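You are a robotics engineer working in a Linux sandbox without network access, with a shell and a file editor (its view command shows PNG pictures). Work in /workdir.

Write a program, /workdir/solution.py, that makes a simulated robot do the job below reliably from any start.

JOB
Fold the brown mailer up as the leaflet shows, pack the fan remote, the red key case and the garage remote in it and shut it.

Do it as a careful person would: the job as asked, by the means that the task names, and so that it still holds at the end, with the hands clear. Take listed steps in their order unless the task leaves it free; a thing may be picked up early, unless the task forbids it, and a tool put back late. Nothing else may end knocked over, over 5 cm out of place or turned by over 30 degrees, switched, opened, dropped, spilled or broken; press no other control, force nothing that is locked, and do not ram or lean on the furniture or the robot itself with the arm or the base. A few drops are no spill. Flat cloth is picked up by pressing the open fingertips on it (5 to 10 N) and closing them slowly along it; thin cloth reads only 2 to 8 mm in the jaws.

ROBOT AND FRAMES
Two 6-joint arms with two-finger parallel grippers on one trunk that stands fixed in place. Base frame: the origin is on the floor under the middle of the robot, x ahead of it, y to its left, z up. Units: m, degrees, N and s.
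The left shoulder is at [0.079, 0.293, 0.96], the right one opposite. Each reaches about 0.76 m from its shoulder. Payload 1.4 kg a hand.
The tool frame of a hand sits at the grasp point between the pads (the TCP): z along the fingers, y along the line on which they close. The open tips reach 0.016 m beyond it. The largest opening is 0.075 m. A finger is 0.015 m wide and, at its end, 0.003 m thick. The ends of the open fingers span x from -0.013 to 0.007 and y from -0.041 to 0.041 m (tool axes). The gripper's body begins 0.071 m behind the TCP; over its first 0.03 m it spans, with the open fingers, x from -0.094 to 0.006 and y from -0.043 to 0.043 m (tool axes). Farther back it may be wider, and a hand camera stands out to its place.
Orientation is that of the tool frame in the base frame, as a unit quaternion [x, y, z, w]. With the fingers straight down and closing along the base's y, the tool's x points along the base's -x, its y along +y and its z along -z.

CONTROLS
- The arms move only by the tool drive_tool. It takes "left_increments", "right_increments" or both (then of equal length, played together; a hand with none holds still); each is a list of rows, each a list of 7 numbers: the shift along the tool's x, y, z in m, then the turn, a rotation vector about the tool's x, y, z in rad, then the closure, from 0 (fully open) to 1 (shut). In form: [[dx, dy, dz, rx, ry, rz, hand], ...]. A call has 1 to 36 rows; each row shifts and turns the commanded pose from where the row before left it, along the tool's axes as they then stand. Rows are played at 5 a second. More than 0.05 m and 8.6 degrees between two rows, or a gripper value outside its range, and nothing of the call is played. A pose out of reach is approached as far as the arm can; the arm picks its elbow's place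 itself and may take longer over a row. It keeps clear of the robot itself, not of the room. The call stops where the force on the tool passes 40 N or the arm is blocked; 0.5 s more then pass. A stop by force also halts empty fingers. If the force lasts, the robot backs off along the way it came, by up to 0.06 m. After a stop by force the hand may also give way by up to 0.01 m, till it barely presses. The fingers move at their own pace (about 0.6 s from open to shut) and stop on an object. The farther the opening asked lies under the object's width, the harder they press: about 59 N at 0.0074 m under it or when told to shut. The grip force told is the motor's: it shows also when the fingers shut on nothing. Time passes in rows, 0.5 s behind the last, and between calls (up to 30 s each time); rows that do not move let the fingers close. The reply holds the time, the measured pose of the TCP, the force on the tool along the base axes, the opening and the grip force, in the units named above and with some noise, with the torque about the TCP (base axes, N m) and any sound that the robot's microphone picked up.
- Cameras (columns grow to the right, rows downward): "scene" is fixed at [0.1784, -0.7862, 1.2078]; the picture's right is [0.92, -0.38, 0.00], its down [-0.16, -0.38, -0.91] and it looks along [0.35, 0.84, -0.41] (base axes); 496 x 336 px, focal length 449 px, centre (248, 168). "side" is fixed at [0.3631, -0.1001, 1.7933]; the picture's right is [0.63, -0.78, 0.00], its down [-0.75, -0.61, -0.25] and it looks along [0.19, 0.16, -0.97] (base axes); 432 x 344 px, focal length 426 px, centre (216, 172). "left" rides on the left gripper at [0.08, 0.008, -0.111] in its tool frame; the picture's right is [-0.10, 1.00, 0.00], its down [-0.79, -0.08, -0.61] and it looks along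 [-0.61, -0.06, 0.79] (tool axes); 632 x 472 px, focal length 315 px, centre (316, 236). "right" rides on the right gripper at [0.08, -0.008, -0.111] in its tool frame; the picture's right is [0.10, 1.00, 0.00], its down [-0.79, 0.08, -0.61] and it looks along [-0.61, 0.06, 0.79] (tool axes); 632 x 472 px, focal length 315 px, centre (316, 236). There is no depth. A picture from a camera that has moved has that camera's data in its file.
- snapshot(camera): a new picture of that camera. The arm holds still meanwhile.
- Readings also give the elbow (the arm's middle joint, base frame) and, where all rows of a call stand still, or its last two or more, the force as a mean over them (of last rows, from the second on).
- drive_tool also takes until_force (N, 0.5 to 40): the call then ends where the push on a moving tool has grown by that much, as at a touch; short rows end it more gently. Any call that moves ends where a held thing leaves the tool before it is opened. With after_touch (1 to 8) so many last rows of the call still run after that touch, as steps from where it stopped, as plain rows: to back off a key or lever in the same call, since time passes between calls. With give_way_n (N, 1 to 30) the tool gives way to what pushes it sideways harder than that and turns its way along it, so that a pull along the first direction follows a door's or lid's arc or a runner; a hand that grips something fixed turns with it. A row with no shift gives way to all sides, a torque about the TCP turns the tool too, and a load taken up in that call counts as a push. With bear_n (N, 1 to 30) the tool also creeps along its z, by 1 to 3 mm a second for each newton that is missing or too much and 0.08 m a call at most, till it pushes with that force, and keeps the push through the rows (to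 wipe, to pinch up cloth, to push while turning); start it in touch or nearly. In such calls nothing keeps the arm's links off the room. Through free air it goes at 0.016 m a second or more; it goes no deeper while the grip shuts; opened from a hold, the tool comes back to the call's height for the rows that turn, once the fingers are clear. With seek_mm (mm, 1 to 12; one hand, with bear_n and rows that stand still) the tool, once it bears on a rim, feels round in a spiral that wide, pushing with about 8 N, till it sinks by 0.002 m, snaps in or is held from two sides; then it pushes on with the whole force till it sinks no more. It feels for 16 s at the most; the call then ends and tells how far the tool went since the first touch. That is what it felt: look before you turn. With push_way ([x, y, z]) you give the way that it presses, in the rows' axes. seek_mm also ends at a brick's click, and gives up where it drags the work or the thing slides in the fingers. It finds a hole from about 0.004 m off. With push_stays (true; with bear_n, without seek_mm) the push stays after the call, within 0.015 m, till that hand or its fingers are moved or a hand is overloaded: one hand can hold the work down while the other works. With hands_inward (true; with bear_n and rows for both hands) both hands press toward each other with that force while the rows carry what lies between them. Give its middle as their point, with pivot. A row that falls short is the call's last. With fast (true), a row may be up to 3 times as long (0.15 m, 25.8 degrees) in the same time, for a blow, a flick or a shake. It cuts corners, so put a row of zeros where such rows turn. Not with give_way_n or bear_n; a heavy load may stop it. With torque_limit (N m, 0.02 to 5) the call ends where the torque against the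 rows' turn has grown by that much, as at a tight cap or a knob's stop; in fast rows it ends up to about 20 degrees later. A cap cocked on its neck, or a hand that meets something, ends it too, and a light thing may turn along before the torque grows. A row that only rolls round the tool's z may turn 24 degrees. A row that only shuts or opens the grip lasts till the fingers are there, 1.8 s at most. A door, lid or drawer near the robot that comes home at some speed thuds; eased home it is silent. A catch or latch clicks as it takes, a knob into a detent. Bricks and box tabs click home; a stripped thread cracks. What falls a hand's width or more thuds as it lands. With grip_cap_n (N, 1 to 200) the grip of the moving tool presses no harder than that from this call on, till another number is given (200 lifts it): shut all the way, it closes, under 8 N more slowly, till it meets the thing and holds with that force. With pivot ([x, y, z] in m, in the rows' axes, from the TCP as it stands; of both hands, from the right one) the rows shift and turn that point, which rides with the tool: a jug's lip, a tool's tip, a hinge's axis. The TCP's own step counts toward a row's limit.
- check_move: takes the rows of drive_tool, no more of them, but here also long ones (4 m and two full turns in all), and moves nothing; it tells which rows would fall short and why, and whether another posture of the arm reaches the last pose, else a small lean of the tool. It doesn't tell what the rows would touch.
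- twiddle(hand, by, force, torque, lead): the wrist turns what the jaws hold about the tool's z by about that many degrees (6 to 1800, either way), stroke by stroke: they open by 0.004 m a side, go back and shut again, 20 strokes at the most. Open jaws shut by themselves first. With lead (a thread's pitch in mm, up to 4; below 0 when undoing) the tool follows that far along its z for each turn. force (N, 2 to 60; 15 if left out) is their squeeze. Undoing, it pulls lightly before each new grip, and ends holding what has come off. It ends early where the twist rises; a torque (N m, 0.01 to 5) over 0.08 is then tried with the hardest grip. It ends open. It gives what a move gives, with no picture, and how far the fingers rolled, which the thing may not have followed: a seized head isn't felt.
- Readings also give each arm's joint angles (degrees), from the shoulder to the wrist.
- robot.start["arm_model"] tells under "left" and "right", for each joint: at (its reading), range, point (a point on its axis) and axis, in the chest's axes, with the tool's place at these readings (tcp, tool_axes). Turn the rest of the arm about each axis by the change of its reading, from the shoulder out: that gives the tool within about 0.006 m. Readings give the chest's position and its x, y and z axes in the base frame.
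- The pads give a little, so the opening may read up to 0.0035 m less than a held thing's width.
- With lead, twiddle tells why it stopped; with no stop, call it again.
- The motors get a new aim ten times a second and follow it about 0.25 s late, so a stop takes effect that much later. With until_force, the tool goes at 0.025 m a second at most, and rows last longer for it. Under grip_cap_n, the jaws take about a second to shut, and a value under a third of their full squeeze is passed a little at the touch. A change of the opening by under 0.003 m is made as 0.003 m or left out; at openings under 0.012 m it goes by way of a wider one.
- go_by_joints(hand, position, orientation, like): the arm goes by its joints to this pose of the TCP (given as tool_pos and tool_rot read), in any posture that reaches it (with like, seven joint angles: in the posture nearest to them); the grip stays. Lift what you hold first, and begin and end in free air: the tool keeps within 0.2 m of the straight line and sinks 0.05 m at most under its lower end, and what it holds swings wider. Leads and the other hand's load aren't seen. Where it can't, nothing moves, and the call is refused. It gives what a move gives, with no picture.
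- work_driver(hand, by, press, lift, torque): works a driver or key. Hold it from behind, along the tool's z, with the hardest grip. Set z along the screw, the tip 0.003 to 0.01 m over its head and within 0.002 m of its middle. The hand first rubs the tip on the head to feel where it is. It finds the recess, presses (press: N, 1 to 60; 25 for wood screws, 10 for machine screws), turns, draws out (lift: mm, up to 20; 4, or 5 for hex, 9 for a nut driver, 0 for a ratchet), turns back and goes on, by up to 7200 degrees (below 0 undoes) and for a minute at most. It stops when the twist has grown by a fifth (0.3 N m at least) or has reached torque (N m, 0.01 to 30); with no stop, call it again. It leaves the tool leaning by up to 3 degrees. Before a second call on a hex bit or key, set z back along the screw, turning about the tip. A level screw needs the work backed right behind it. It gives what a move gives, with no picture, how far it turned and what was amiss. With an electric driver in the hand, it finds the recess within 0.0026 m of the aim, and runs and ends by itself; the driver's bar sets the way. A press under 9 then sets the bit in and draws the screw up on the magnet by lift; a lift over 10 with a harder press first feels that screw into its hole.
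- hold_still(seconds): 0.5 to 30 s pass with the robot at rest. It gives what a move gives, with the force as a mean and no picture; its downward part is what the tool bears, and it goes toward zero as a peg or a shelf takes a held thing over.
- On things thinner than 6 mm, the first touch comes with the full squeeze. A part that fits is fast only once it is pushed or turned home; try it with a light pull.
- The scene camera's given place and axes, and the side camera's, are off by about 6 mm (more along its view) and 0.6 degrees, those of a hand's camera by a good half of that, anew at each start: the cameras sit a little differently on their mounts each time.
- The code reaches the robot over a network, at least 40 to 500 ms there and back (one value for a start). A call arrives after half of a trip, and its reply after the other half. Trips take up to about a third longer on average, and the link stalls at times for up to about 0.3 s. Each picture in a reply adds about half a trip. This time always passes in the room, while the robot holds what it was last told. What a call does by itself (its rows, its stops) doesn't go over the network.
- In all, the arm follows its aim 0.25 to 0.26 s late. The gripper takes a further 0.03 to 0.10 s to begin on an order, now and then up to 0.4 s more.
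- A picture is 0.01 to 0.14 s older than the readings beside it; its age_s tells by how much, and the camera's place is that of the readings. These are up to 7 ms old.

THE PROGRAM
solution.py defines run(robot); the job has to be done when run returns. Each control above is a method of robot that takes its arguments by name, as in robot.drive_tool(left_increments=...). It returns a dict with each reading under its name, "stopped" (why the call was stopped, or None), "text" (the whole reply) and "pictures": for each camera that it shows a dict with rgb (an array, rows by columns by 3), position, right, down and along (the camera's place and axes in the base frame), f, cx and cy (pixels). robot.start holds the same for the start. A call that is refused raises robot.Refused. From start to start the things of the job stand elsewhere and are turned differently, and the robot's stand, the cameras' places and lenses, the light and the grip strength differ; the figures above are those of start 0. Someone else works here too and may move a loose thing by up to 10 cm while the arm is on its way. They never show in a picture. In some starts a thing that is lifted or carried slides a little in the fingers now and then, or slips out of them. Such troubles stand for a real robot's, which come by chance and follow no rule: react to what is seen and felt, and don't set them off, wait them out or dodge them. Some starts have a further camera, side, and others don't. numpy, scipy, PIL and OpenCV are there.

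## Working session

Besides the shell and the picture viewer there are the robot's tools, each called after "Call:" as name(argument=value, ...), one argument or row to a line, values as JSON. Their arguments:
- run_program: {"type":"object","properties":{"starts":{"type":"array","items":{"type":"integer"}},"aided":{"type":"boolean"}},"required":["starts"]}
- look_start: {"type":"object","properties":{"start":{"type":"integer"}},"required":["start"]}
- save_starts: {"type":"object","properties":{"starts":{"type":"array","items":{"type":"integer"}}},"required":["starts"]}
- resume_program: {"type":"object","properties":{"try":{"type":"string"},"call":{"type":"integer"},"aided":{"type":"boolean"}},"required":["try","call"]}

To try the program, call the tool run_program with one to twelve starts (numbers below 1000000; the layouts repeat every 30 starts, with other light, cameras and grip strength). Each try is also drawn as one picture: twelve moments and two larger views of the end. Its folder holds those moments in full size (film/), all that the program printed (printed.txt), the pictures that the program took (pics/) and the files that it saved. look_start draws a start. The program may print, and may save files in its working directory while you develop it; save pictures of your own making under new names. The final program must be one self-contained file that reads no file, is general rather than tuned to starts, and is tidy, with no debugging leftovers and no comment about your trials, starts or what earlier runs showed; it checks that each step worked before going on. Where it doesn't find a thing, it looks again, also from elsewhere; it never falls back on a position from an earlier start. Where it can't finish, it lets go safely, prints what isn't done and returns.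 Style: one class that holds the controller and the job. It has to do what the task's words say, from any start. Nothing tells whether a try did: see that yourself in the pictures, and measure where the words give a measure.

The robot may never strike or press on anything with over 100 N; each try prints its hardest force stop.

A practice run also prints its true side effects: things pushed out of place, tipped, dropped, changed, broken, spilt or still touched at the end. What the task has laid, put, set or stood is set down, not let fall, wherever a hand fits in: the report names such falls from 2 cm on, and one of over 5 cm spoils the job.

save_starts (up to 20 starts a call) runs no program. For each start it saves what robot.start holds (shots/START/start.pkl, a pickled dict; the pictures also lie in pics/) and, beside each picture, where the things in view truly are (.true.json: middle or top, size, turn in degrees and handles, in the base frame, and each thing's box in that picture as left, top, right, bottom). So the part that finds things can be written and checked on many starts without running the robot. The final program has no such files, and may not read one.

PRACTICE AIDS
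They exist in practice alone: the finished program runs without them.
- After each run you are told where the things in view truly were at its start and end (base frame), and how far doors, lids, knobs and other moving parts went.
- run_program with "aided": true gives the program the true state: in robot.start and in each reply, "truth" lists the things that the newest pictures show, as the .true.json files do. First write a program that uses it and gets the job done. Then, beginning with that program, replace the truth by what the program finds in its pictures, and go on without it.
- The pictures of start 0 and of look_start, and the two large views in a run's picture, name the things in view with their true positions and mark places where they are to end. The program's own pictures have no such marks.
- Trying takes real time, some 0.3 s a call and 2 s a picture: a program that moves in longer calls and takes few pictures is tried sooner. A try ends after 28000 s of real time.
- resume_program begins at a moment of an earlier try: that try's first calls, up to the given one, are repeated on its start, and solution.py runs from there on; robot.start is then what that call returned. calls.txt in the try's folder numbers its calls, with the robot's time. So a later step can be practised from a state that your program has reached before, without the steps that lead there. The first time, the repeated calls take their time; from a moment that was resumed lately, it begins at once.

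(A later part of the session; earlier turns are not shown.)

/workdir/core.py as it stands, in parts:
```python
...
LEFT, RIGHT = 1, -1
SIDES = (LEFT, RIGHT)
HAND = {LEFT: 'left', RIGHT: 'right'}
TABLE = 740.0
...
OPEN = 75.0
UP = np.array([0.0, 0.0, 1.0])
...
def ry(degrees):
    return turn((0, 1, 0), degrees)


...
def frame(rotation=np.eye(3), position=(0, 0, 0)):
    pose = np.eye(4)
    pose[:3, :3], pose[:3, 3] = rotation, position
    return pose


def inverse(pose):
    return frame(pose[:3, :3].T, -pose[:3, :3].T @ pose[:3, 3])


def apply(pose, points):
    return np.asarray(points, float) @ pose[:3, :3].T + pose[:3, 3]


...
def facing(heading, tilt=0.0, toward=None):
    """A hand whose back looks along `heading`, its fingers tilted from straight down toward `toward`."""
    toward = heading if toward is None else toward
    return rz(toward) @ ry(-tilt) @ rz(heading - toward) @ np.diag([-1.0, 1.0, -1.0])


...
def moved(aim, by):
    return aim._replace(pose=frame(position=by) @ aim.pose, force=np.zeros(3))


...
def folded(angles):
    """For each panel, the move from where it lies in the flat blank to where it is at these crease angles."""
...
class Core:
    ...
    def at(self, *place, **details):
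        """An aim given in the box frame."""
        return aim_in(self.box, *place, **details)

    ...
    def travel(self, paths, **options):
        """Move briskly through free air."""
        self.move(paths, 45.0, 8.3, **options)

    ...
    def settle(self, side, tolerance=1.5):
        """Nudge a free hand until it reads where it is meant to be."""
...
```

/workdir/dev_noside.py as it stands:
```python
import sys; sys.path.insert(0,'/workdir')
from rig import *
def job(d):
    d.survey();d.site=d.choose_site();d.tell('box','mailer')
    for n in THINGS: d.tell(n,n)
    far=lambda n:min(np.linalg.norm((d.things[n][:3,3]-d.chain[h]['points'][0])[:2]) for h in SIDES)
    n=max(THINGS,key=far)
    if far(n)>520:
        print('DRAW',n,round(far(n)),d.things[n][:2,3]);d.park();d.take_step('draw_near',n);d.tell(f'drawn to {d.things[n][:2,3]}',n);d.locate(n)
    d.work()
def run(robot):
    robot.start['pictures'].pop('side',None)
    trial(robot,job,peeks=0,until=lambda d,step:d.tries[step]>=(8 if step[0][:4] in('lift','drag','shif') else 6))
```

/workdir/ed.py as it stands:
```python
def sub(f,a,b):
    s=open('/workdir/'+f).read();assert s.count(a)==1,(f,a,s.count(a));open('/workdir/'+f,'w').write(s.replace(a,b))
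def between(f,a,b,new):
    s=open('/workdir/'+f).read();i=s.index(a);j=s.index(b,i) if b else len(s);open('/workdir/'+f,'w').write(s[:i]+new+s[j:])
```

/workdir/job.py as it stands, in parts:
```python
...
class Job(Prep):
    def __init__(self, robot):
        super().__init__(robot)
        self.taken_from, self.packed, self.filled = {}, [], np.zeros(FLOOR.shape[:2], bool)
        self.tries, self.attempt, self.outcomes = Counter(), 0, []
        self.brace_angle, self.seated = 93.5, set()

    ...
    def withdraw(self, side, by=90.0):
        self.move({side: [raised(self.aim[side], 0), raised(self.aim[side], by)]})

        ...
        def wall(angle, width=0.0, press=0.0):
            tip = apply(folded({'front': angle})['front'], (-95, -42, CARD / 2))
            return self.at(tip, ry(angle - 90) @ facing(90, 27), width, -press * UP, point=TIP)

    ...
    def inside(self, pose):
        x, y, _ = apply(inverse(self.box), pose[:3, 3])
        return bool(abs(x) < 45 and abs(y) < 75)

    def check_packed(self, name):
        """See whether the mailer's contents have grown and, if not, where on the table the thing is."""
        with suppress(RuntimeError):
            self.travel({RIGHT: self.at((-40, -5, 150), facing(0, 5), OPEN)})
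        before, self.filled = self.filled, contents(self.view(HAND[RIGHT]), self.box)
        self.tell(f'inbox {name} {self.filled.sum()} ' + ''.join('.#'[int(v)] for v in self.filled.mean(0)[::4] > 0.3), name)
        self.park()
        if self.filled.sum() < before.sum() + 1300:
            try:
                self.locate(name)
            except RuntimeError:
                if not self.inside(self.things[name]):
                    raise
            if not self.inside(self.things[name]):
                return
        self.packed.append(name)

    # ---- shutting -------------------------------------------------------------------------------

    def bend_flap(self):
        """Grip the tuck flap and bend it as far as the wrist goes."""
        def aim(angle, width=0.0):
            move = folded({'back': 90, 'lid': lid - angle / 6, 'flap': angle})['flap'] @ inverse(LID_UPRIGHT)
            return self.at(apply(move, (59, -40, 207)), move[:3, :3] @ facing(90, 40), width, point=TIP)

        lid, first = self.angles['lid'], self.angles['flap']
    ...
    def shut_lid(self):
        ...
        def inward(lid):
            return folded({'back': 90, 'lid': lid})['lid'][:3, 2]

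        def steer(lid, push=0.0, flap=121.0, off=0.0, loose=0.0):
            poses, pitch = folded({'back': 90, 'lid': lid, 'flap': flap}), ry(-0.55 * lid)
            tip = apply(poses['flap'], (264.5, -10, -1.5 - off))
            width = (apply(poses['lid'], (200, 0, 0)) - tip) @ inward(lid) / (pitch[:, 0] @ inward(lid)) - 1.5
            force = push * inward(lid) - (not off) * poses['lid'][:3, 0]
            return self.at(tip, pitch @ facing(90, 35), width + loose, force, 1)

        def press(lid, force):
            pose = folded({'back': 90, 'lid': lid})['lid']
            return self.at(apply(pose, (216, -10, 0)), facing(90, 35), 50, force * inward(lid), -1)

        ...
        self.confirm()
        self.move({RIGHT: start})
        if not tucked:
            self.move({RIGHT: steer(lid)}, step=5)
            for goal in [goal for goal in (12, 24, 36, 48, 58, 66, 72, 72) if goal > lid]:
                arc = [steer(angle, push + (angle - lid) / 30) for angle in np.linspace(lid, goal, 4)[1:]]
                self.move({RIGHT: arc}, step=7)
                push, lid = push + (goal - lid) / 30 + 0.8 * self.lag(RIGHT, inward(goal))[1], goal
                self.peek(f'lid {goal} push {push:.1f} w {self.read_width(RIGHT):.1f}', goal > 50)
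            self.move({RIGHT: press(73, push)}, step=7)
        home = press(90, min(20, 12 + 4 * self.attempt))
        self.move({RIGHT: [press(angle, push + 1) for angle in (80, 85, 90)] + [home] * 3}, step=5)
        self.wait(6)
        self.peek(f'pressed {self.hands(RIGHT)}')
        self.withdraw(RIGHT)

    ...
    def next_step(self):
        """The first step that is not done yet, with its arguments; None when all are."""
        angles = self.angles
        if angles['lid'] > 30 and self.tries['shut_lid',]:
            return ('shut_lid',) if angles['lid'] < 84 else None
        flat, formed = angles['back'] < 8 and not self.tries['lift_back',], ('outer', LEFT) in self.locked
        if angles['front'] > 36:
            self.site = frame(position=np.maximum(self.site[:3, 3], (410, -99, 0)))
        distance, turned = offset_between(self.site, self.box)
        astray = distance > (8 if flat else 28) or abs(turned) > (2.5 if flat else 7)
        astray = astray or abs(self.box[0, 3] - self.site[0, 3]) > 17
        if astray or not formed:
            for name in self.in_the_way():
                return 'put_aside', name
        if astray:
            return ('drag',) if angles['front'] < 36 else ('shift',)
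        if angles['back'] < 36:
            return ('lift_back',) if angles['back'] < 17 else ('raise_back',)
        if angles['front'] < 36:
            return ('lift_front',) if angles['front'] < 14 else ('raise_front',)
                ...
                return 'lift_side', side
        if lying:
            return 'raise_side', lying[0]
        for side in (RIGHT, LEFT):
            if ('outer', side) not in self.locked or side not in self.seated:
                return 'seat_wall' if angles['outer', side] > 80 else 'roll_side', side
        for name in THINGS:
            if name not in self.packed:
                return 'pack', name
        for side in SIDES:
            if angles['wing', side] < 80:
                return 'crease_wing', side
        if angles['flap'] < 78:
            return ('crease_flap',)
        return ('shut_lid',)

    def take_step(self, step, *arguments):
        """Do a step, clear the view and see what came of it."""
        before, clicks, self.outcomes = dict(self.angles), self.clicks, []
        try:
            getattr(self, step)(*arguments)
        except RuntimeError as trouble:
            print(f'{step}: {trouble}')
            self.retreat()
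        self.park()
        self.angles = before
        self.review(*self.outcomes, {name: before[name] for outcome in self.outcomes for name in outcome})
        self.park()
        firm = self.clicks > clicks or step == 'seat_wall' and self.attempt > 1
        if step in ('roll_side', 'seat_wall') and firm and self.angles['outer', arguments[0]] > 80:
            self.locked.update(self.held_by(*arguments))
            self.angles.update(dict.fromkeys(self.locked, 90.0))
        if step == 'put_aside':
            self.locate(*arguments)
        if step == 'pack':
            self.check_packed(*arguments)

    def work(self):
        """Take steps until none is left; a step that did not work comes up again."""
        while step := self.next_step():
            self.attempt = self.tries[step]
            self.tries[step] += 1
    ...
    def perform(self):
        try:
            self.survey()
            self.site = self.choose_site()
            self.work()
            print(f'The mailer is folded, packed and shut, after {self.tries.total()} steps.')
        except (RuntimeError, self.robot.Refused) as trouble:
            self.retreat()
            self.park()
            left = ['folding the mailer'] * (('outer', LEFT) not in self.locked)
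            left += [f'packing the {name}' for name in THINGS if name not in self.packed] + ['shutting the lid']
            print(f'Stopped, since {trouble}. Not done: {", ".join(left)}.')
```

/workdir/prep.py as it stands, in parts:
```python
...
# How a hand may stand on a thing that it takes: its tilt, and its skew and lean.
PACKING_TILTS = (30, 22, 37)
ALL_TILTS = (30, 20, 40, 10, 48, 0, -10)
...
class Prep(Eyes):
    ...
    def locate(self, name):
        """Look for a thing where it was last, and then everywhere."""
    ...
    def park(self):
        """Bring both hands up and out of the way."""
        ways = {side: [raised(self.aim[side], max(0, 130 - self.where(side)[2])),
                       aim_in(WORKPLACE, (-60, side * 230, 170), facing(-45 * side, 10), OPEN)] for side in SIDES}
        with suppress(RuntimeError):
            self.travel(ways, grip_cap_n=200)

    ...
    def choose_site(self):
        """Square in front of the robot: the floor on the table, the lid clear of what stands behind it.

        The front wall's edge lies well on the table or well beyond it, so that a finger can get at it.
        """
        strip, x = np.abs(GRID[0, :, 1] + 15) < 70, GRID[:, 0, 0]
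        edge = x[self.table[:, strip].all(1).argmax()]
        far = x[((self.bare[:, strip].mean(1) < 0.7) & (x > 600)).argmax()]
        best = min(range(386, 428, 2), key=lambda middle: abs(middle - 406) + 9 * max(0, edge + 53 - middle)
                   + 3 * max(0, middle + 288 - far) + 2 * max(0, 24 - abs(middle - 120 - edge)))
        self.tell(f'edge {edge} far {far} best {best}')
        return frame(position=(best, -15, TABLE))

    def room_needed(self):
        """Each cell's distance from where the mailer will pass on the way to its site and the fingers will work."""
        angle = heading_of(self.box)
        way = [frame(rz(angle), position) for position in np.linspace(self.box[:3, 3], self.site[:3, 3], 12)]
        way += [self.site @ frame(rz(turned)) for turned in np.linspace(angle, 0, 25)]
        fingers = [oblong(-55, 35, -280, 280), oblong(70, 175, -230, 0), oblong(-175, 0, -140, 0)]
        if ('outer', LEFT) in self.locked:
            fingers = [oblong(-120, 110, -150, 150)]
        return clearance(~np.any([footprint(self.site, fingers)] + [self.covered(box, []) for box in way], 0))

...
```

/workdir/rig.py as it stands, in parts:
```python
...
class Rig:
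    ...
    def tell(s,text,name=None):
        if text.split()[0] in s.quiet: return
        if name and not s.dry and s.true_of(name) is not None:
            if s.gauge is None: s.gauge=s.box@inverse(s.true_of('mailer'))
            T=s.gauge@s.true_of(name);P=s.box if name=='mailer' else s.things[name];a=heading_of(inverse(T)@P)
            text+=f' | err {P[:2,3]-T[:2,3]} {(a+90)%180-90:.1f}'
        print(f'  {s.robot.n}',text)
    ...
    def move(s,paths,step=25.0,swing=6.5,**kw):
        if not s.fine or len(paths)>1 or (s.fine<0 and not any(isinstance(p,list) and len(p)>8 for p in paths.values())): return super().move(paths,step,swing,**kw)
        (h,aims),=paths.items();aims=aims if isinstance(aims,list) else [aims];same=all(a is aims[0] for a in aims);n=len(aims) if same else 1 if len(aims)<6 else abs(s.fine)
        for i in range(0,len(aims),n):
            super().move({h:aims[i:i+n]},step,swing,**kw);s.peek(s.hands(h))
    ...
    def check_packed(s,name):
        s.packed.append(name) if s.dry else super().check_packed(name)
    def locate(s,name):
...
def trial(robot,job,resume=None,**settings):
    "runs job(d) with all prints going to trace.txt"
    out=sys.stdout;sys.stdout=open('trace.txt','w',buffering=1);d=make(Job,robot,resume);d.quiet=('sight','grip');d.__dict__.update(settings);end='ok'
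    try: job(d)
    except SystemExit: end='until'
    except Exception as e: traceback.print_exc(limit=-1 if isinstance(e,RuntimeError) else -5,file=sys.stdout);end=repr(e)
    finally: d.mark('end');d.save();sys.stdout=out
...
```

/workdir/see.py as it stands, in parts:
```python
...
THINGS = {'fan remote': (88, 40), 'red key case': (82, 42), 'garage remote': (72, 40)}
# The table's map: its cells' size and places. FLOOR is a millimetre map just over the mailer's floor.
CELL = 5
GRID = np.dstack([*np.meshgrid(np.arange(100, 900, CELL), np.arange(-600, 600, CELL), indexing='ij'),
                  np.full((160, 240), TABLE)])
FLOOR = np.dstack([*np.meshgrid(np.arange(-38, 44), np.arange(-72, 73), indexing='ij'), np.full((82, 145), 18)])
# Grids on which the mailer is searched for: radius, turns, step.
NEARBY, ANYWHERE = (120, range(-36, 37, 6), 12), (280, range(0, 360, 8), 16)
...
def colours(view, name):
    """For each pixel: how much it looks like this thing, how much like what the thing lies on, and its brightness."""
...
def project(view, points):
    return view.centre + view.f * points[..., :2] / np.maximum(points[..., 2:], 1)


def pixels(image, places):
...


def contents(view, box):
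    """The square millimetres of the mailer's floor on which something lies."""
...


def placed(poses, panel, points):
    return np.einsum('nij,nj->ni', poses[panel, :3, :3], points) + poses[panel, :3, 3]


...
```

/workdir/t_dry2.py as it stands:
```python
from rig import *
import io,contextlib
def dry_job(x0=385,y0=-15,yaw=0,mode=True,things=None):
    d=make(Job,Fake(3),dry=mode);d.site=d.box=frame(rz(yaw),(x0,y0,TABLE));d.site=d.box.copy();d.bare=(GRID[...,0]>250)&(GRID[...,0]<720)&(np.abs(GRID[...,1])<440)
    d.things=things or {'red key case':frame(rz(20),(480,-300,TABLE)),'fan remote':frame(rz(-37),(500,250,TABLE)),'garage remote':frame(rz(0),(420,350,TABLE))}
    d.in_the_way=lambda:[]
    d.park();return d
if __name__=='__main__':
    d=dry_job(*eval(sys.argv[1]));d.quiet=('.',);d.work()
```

View /workdir/v/a.png

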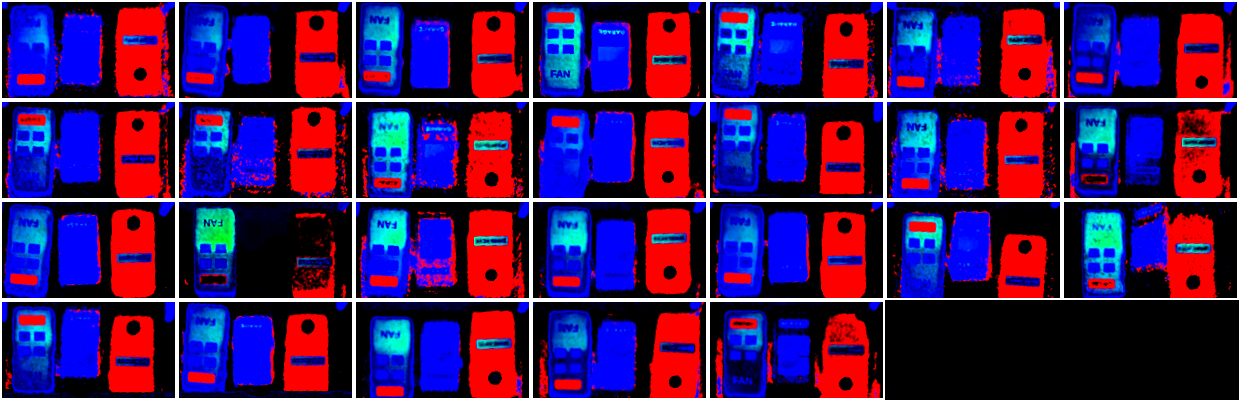

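```bash
cd /workdir && cat > e1.py <<'E'
from ed import *
sub('prep.py',"PACKING_TILTS = (30, 22, 37)","PACKING_TILTS = (30, 37, 27)")
sub('see.py',"""# The table's map: its cells' size and places. FLOOR is a millimetre map just over the mailer's floor.
""","""# The table's map: its cells' size and places.
""")
sub('see.py',"""FLOOR = np.dstack([*np.meshgrid(np.arange(-38, 44), np.arange(-72, 73), indexing='ij'), np.full((82, 145), 18)])
""","""# Millimetre maps at the height of a packed thing's top: as far as a hand's camera sees, and clear of the walls' shade.
INSIDE = np.dstack([*np.meshgrid(np.arange(-38, 58), np.arange(-86, 87), indexing='ij'), np.full((96, 173), 18)])
FLOOR = INSIDE[:-14, 14:-14]
""")
sub('see.py',"def placed(poses",'''def resting_place(view, box, name, lane):
    """The middle of the top of a thing that lies lengthwise in the mailer, about `lane` across it."""
    places = project(view, apply(inverse(view.pose) @ box, INSIDE))
    foreign = np.max([pixels(colours(view, other), places)[..., 0] for other in THINGS], 0)
    match = cv2.blur(foreign - 0.5, THINGS[name][::-1], borderType=cv2.BORDER_CONSTANT)
    possible = (INSIDE[..., 0] > THINGS[name][0] / 2 - 60) & (np.abs(INSIDE[..., 1] - lane) < 15)
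    return INSIDE[possible][match[possible].argmax()]


def placed(poses''')
between('prep.py',"        best = min(range(386","    def room_needed","""        feet = {side: self.chain[side]['points'][0] for side in SIDES}
        self.handy = 406 + 0.7 * np.mean([(apply(self.mount[side], foot) - foot)[0] for side, foot in feet.items()])

        def cost(middle):
            overhang, crowding = max(0, edge + 70 - middle), max(0, middle + 288 - far)
            return abs(middle - self.handy) + 9 * overhang + 3 * crowding + 2 * max(0, 24 - abs(middle - 120 - edge))

        best = min(self.handy + np.arange(-20, 22, 2), key=cost)
        self.tell(f'edge {edge} far {far} best {best:.0f} handy {self.handy:.0f}')
        self.site, self.brink = frame(position=(best, -15, TABLE)), min(edge + 61, best - 9)

""")
sub('prep.py','''"""Square in front of the robot: the floor on the table, the lid clear of what stands behind it.

        The front wall's edge lies well on the table or well beyond it, so that a finger can get at it.
''','''"""Square in front of the robot: the floor on the table, the lid clear of what stands behind it.

        The front wall's edge lies well on the table or well beyond it, so that a finger can get at it.
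        Nearer to the robot than the brink, a press on the mailer's front would tip it off the table.
''')
sub('job.py',"self.site = self.choose_site()","self.choose_site()")
sub('job.py',"(410, -99, 0)","(self.handy + 4, -99, 0)")
sub('job.py',"abs(self.box[0, 3] - self.site[0, 3]) > 17\n","abs(self.box[0, 3] - self.site[0, 3]) > 17 or self.box[0, 3] < self.brink\n")
between('job.py',"    def check_packed","    # ---- shutting",'''    def look_inside(self):
        with suppress(RuntimeError):
            self.travel({RIGHT: self.at((-40, -5, 150), facing(0, 5), OPEN)})
        view = self.view(HAND[RIGHT])
        self.filled = contents(view, self.box)
        self.park()
        return view

    def check_packed(self, name):
        """See whether the mailer's contents have grown and, if not, where on the table the thing is."""
        before, view = self.filled, self.look_inside()
        self.tell(f'inbox {name} {self.filled.sum()} ' + ''.join('.#'[int(v)] for v in self.filled.mean(0)[::4] > 0.3), name)
        if self.filled.sum() >= before.sum() + 1300:
            lane = np.median(FLOOR[self.filled & ~before][:, 1])
        else:
            try:
                self.locate(name)
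            except RuntimeError:
                if not self.inside(self.things[name]):
                    raise
            if not self.inside(self.things[name]):
                return
            lane = apply(inverse(self.box), self.things[name][:3, 3])[1]
        self.packed[name] = resting_place(view, self.box, name, lane)
        self.tell(f'lies {self.packed[name]}')

    def blocks_lid(self, name):
        """Whether a packed thing lies where the flap or a wing will come."""
        (x, y, _), (length, width) = self.packed[name], THINGS[name]
        return x - length / 2 < -46 or abs(y) + width / 2 > 79

    def tidy(self, name):
        """Slide a packed thing with the fingertips toward the back wall and away from the side wall."""
        start, hand = self.packed[name], facing(0, 32)
        end = np.array([7, np.clip(start[1], -50, 50), start[2]])
        side, force = LEFT if start[1] > 0 else RIGHT, 3 * (end - start) / np.linalg.norm(end - start) - 5 * UP
        self.travel({side: [self.at(start + height * UP, hand) for height in (110, 20)]}, grip_cap_n=200)
        self.settle(side)
        pushes = [(start, 0 * UP), (start, -5 * UP), (start, force), (end, force), (end, force), (end, 0 * UP)]
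        self.move({side: [self.at(point, hand, 0, push) for point, push in pushes]}, step=5)
        self.withdraw(side, 110)

''')
sub('job.py',"self.taken_from, self.packed, self.filled = {}, [], ","self.taken_from, self.packed, self.filled = {}, {}, ")
sub('job.py',"""                return 'pack', name
""","""                return 'pack', name
            if self.blocks_lid(name) and self.tries['tidy', name] < 2:
                return 'tidy', name
""")
sub('job.py',"""            self.check_packed(*arguments)
""","""            self.check_packed(*arguments)
        if step == 'tidy':
            name, = arguments
            self.packed[name] = resting_place(self.look_inside(), self.box, name, self.packed[name][1])
            self.tell(f'lies {self.packed[name]}')
""")
between('job.py',"        def steer(lid","        def press(lid","""        def steer(lid, push=0.0, flap=121.0, off=0.0, loose=0.0):
            poses, pitch = folded({'back': 90, 'lid': lid, 'flap': flap}), ry(-0.85 * max(0, lid - 25))
            tip = apply(poses['flap'], (264.5, -10, -1.5 - off))
            width = (apply(poses['lid'], (200, 0, 0)) - tip) @ inward(lid) / (pitch[:, 0] @ inward(lid)) - 1.5
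            seating = 0 if off else np.interp(lid, [12, 24, 40], [6, 5, 0.5])
            force = push * inward(lid) - seating * poses['lid'][:3, 0]
            return self.at(tip, pitch @ facing(90, 35), width + loose - np.interp(lid, [24, 48], [0, 2]), force, 1)

""")
sub('job.py',"(216, -10, 0)","(209, -10, 0)")
sub('job.py',", goal > 50)",", goal > self.__dict__.get('from_lid', 50))")
sub('rig.py',"d.site=d.choose_site()","d.choose_site()")
sub('dev_noside.py',"d.site=d.choose_site()","d.choose_site()")
sub('rig.py',"s.packed.append(name) if","s.packed.update({name:np.array([-9,49*(1-len(s.packed)),18])}) if")
sub('t_dry2.py',"    d.in_the_way=","    import job;job.resting_place=lambda *a:np.array([9,0,18]);job.contents=lambda *a:d.filled\n    d.handy=406;d.brink=300;d.in_the_way=")
E
python e1.py && python t_dry2.py "(410,-15,0)" | grep -B1 "WARN\|Error\|tidy" | cut -c1-150 | head -30
cat > solution.py <<'E'
import sys; sys.path.insert(0,'/workdir')
from rig import *
def job(d):
    d.always=('lid','flap');d.from_lid=0;d.handy=406;d.brink=300;d.packed={n:np.array([9,0,18]) for n in THINGS};d.tries['shut_lid',]=0;d.work()
def run(robot): trial(robot,job,resume=('103_start23','31'),peeks=('side','scene'),fines={},until=lambda d,step:True)
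E
```

```text
  260 hover fan remote 99 0.0 0.0
== 16 tidy fan remote call 274 t 0.0 real 7
--
  283 hover red key case 99 0.0 0.0
== 18 tidy red key case call 297 t 0.0 real 8
```

Call:
resume_program(
  try="103_start23",
  call=765,
  aided=true,
)

```text
start 23: the program ran to its end; ended at 1357 s after 41 calls; force stops 0; side effects: none; picture: runs/105_start23/film.png
truly, at the start (base frame, m): brown mailer middle [0.328, -0.022, 0.741], turned -85.0 degrees; fan remote middle [0.474, 0.376, 0.748], turned -97.0 degrees; brown mailer inside top [0.332, -0.021, 0.743], turned -85.0 degrees; red key case middle [0.285, -0.339, 0.748], turned -145.0 degrees; garage remote middle [0.281, 0.281, 0.748], turned 52.0 degrees; brown mailer front wall middle [0.238, -0.03, 0.741], turned to 0.0 degrees (shut 90.0, open 0.0); brown mailer left inner wall middle [0.311, 0.172, 0.741], turned to 0.0 degrees (shut 90.0, open 0.0); brown mailer right front ear middle [0.249, -0.145, 0.741], turned to -0.0 degrees (shut 90.0, open 0.0); brown mailer left wall top middle [0.314, 0.138, 0.741], turned to 0.0 degrees (shut 90.0, open 0.0); brown mailer right outer wall middle [0.339, -0.146, 0.741], turned to -0.0 degrees (shut 90.0, open 0.0); brown mailer left outer wall middle [0.317, 0.103, 0.741], turned to -0.0 degrees (shut 90.0, open 0.0); brown mailer right wall top middle [0.342, -0.181, 0.741], turned to 0.0 degrees (shut 90.0, open 0.0); brown mailer left back ear middle [0.406, 0.102, 0.741], turned to 0.0 degrees (shut 90.0, open 0.0); brown mailer left front ear middle [0.229, 0.086, 0.741], turned to -0.0 degrees (shut 90.0, open 0.0); brown mailer right inner wall middle [0.345, -0.215, 0.741], turned to 0.0 degrees (shut 90.0, open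 0.0); brown mailer back wall middle [0.418, -0.014, 0.741], turned to -0.0 degrees (shut 90.0, open 0.0)
truly, at the end (base frame, m): brown mailer middle [0.417, -0.007, 0.741], turned -93.0 degrees; brown mailer right wall top middle [0.412, -0.097, 0.805], turned to 90.3 degrees (shut 90.0, open 0.0); brown mailer left wall top middle [0.422, 0.083, 0.805], turned to 88.6 degrees (shut 90.0, open 0.0); brown mailer left front ear middle [0.389, 0.085, 0.772], turned to 89.5 degrees (shut 90.0, open 0.0); brown mailer right outer wall middle [0.412, -0.1, 0.773], turned to 89.6 degrees (shut 90.0, open 0.0); brown mailer left outer wall middle [0.422, 0.087, 0.773], turned to 89.6 degrees (shut 90.0, open 0.0); brown mailer right lid wing middle [0.413, -0.089, 0.779], turned to 89.1 degrees (shut 90.0, open 0.0); brown mailer right inner wall middle [0.412, -0.093, 0.773], turned to 89.1 degrees (shut 90.0, open 0.0); brown mailer left inner wall middle [0.422, 0.08, 0.774], turned to 90.8 degrees (shut 90.0, open 0.0); brown mailer left lid wing middle [0.422, 0.075, 0.779], turned to 91.6 degrees (shut 90.0, open 0.0); brown mailer lid middle [0.417, -0.007, 0.802], turned to 91.1 degrees (shut 90.0, open 0.0); brown mailer front wall middle [0.357, -0.003, 0.773], turned to 89.2 degrees (shut 90.0, open 0.0); brown mailer tuck flap middle [0.36, -0.003, 0.772], turned to 88.5 degrees (shut 90.0, open 0.0); pod dome middle [0.41, -0.48, 0.756], turned -90.0 degrees; brown mailer back wall middle [0.475, -0.01, 0.773], turned to 91.2 degrees (shut 90.0, open 0.0); pod dome middle [0.482, -0.48, 0.756], turned -90.0 degrees
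truly, parts that move: brown mailer front wall turns from 90 (shut) to 0 (open) degrees: 0 at the start, 0 to 89.6 on the way, 89.2 at the end; brown mailer left inner wall turns from 90 (shut) to 0 (open) degrees: 0 at the start, 0 to 90.8 on the way, 90.8 at the end; brown mailer right front ear turns from 90 (shut) to 0 (open) degrees: -0 at the start, -0 to 89.5 on the way, 89.5 at the end; brown mailer left wall top turns from 90 (shut) to 0 (open) degrees: 0 at the start, 0 to 88.6 on the way, 88.6 at the end; brown mailer right outer wall turns from 90 (shut) to 0 (open) degrees: -0 at the start, -0 to 89.6 on the way, 89.6 at the end; brown mailer left outer wall turns from 90 (shut) to 0 (open) degrees: -0 at the start, -0 to 89.6 on the way, 89.6 at the end; brown mailer right wall top turns from 90 (shut) to 0 (open) degrees: 0 at the start, 0 to 90.3 on the way, 90.3 at the end; brown mailer left back ear turns from 90 (shut) to 0 (open) degrees: 0 at the start, 0 to 0 on the way, 0 at the end
until drag:3 lift_back:3 lift_front:2 roll_side-1:2 packgar:2 crease_flap:2 | last [('shut_lid',)]
```

```bash
cd /workdir && cut -c1-200 runs/105_start23/trace.txt
```

```text
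== 31 shut_lid call 765 t 0 real 0
  773 . [2] lid 12 push 1.0 w 25.6:  LID10.7 TF129.4 d[-1.  1.] 0 tilt 0
  776 . [4] lid 24 push 2.6 w 26.9:  LID16.7 TF129.7 d[-2.  1.] 0 tilt 0
  779 . [6] lid 36 push 2.2 w 27.1:  LID39.4 TF120.6 d[-5.  2.] 0 tilt 0
  782 . [8] lid 48 push 1.9 w 27.1:  LID50.6 TF119.1 d[-7.  4.] 0 tilt 0
  785 . [10] lid 58 push 1.5 w 27.1:  LID61.5 TF117.8 d[-7.  4.] 0 tilt 0
  788 . [12] lid 66 push 1.1 w 27.1:  LID70.6 TF115.6 d[-2.  7.] 0 tilt 0
  791 . [14] lid 72 push 0.7 w 27.1:  LID76.4 TF114.4 d[-1.  8.] 0 tilt 0
  794 . [16] lid 72 push 0.2 w 26.9:  LID76.3 TF114.3 d[-0.  8.] 0 tilt 0
  799 . [18] pressed r tip[-57 -12 61] e[-3 -6 -8] r[-2 1 -0] F[ 1 1 14] w49.8 g0 other[-1 2 -0]:  LID91.1 TF88.5 d[1. 8.] 0 tilt 0
  805 [20] t1352 q303 [410.  -4.] -2 *LID91 *TF88(+44) LW92 RW89(-3) | err [0.2 0.1] -0.0
== end call 806 t 1357.3 real 64
```

```bash
cd /workdir && python - <<'E'
from ed import *
sub('job.py',", goal > self.__dict__.get('from_lid', 50))",", 50 < goal < 70)")
E
cat > dev_noside.py <<'E'
import sys; sys.path.insert(0,'/workdir')
from rig import *
down=Job.set_down
def off(s,side,aim):
    if sys._getframe(1).f_code.co_name=='pack' and len(s.packed)==int(s.site[0,3]*7)%2: aim=moved(aim,s.box[:3,:3]@(-13,5*side,0))
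    down(s,side,aim)
Job.set_down=off
def run(robot):
    robot.start['pictures'].pop('side',None)
    trial(robot,whole,peeks=1,until=lambda d,step:d.tries[step]>=(8 if step[0][:4] in('lift','drag','shif') else 6))
E
cp dev_noside.py solution.py; mkdir -p old/c16b; cp core.py see.py prep.py job.py rig.py old/c16b/
```

```text
(no output)
```

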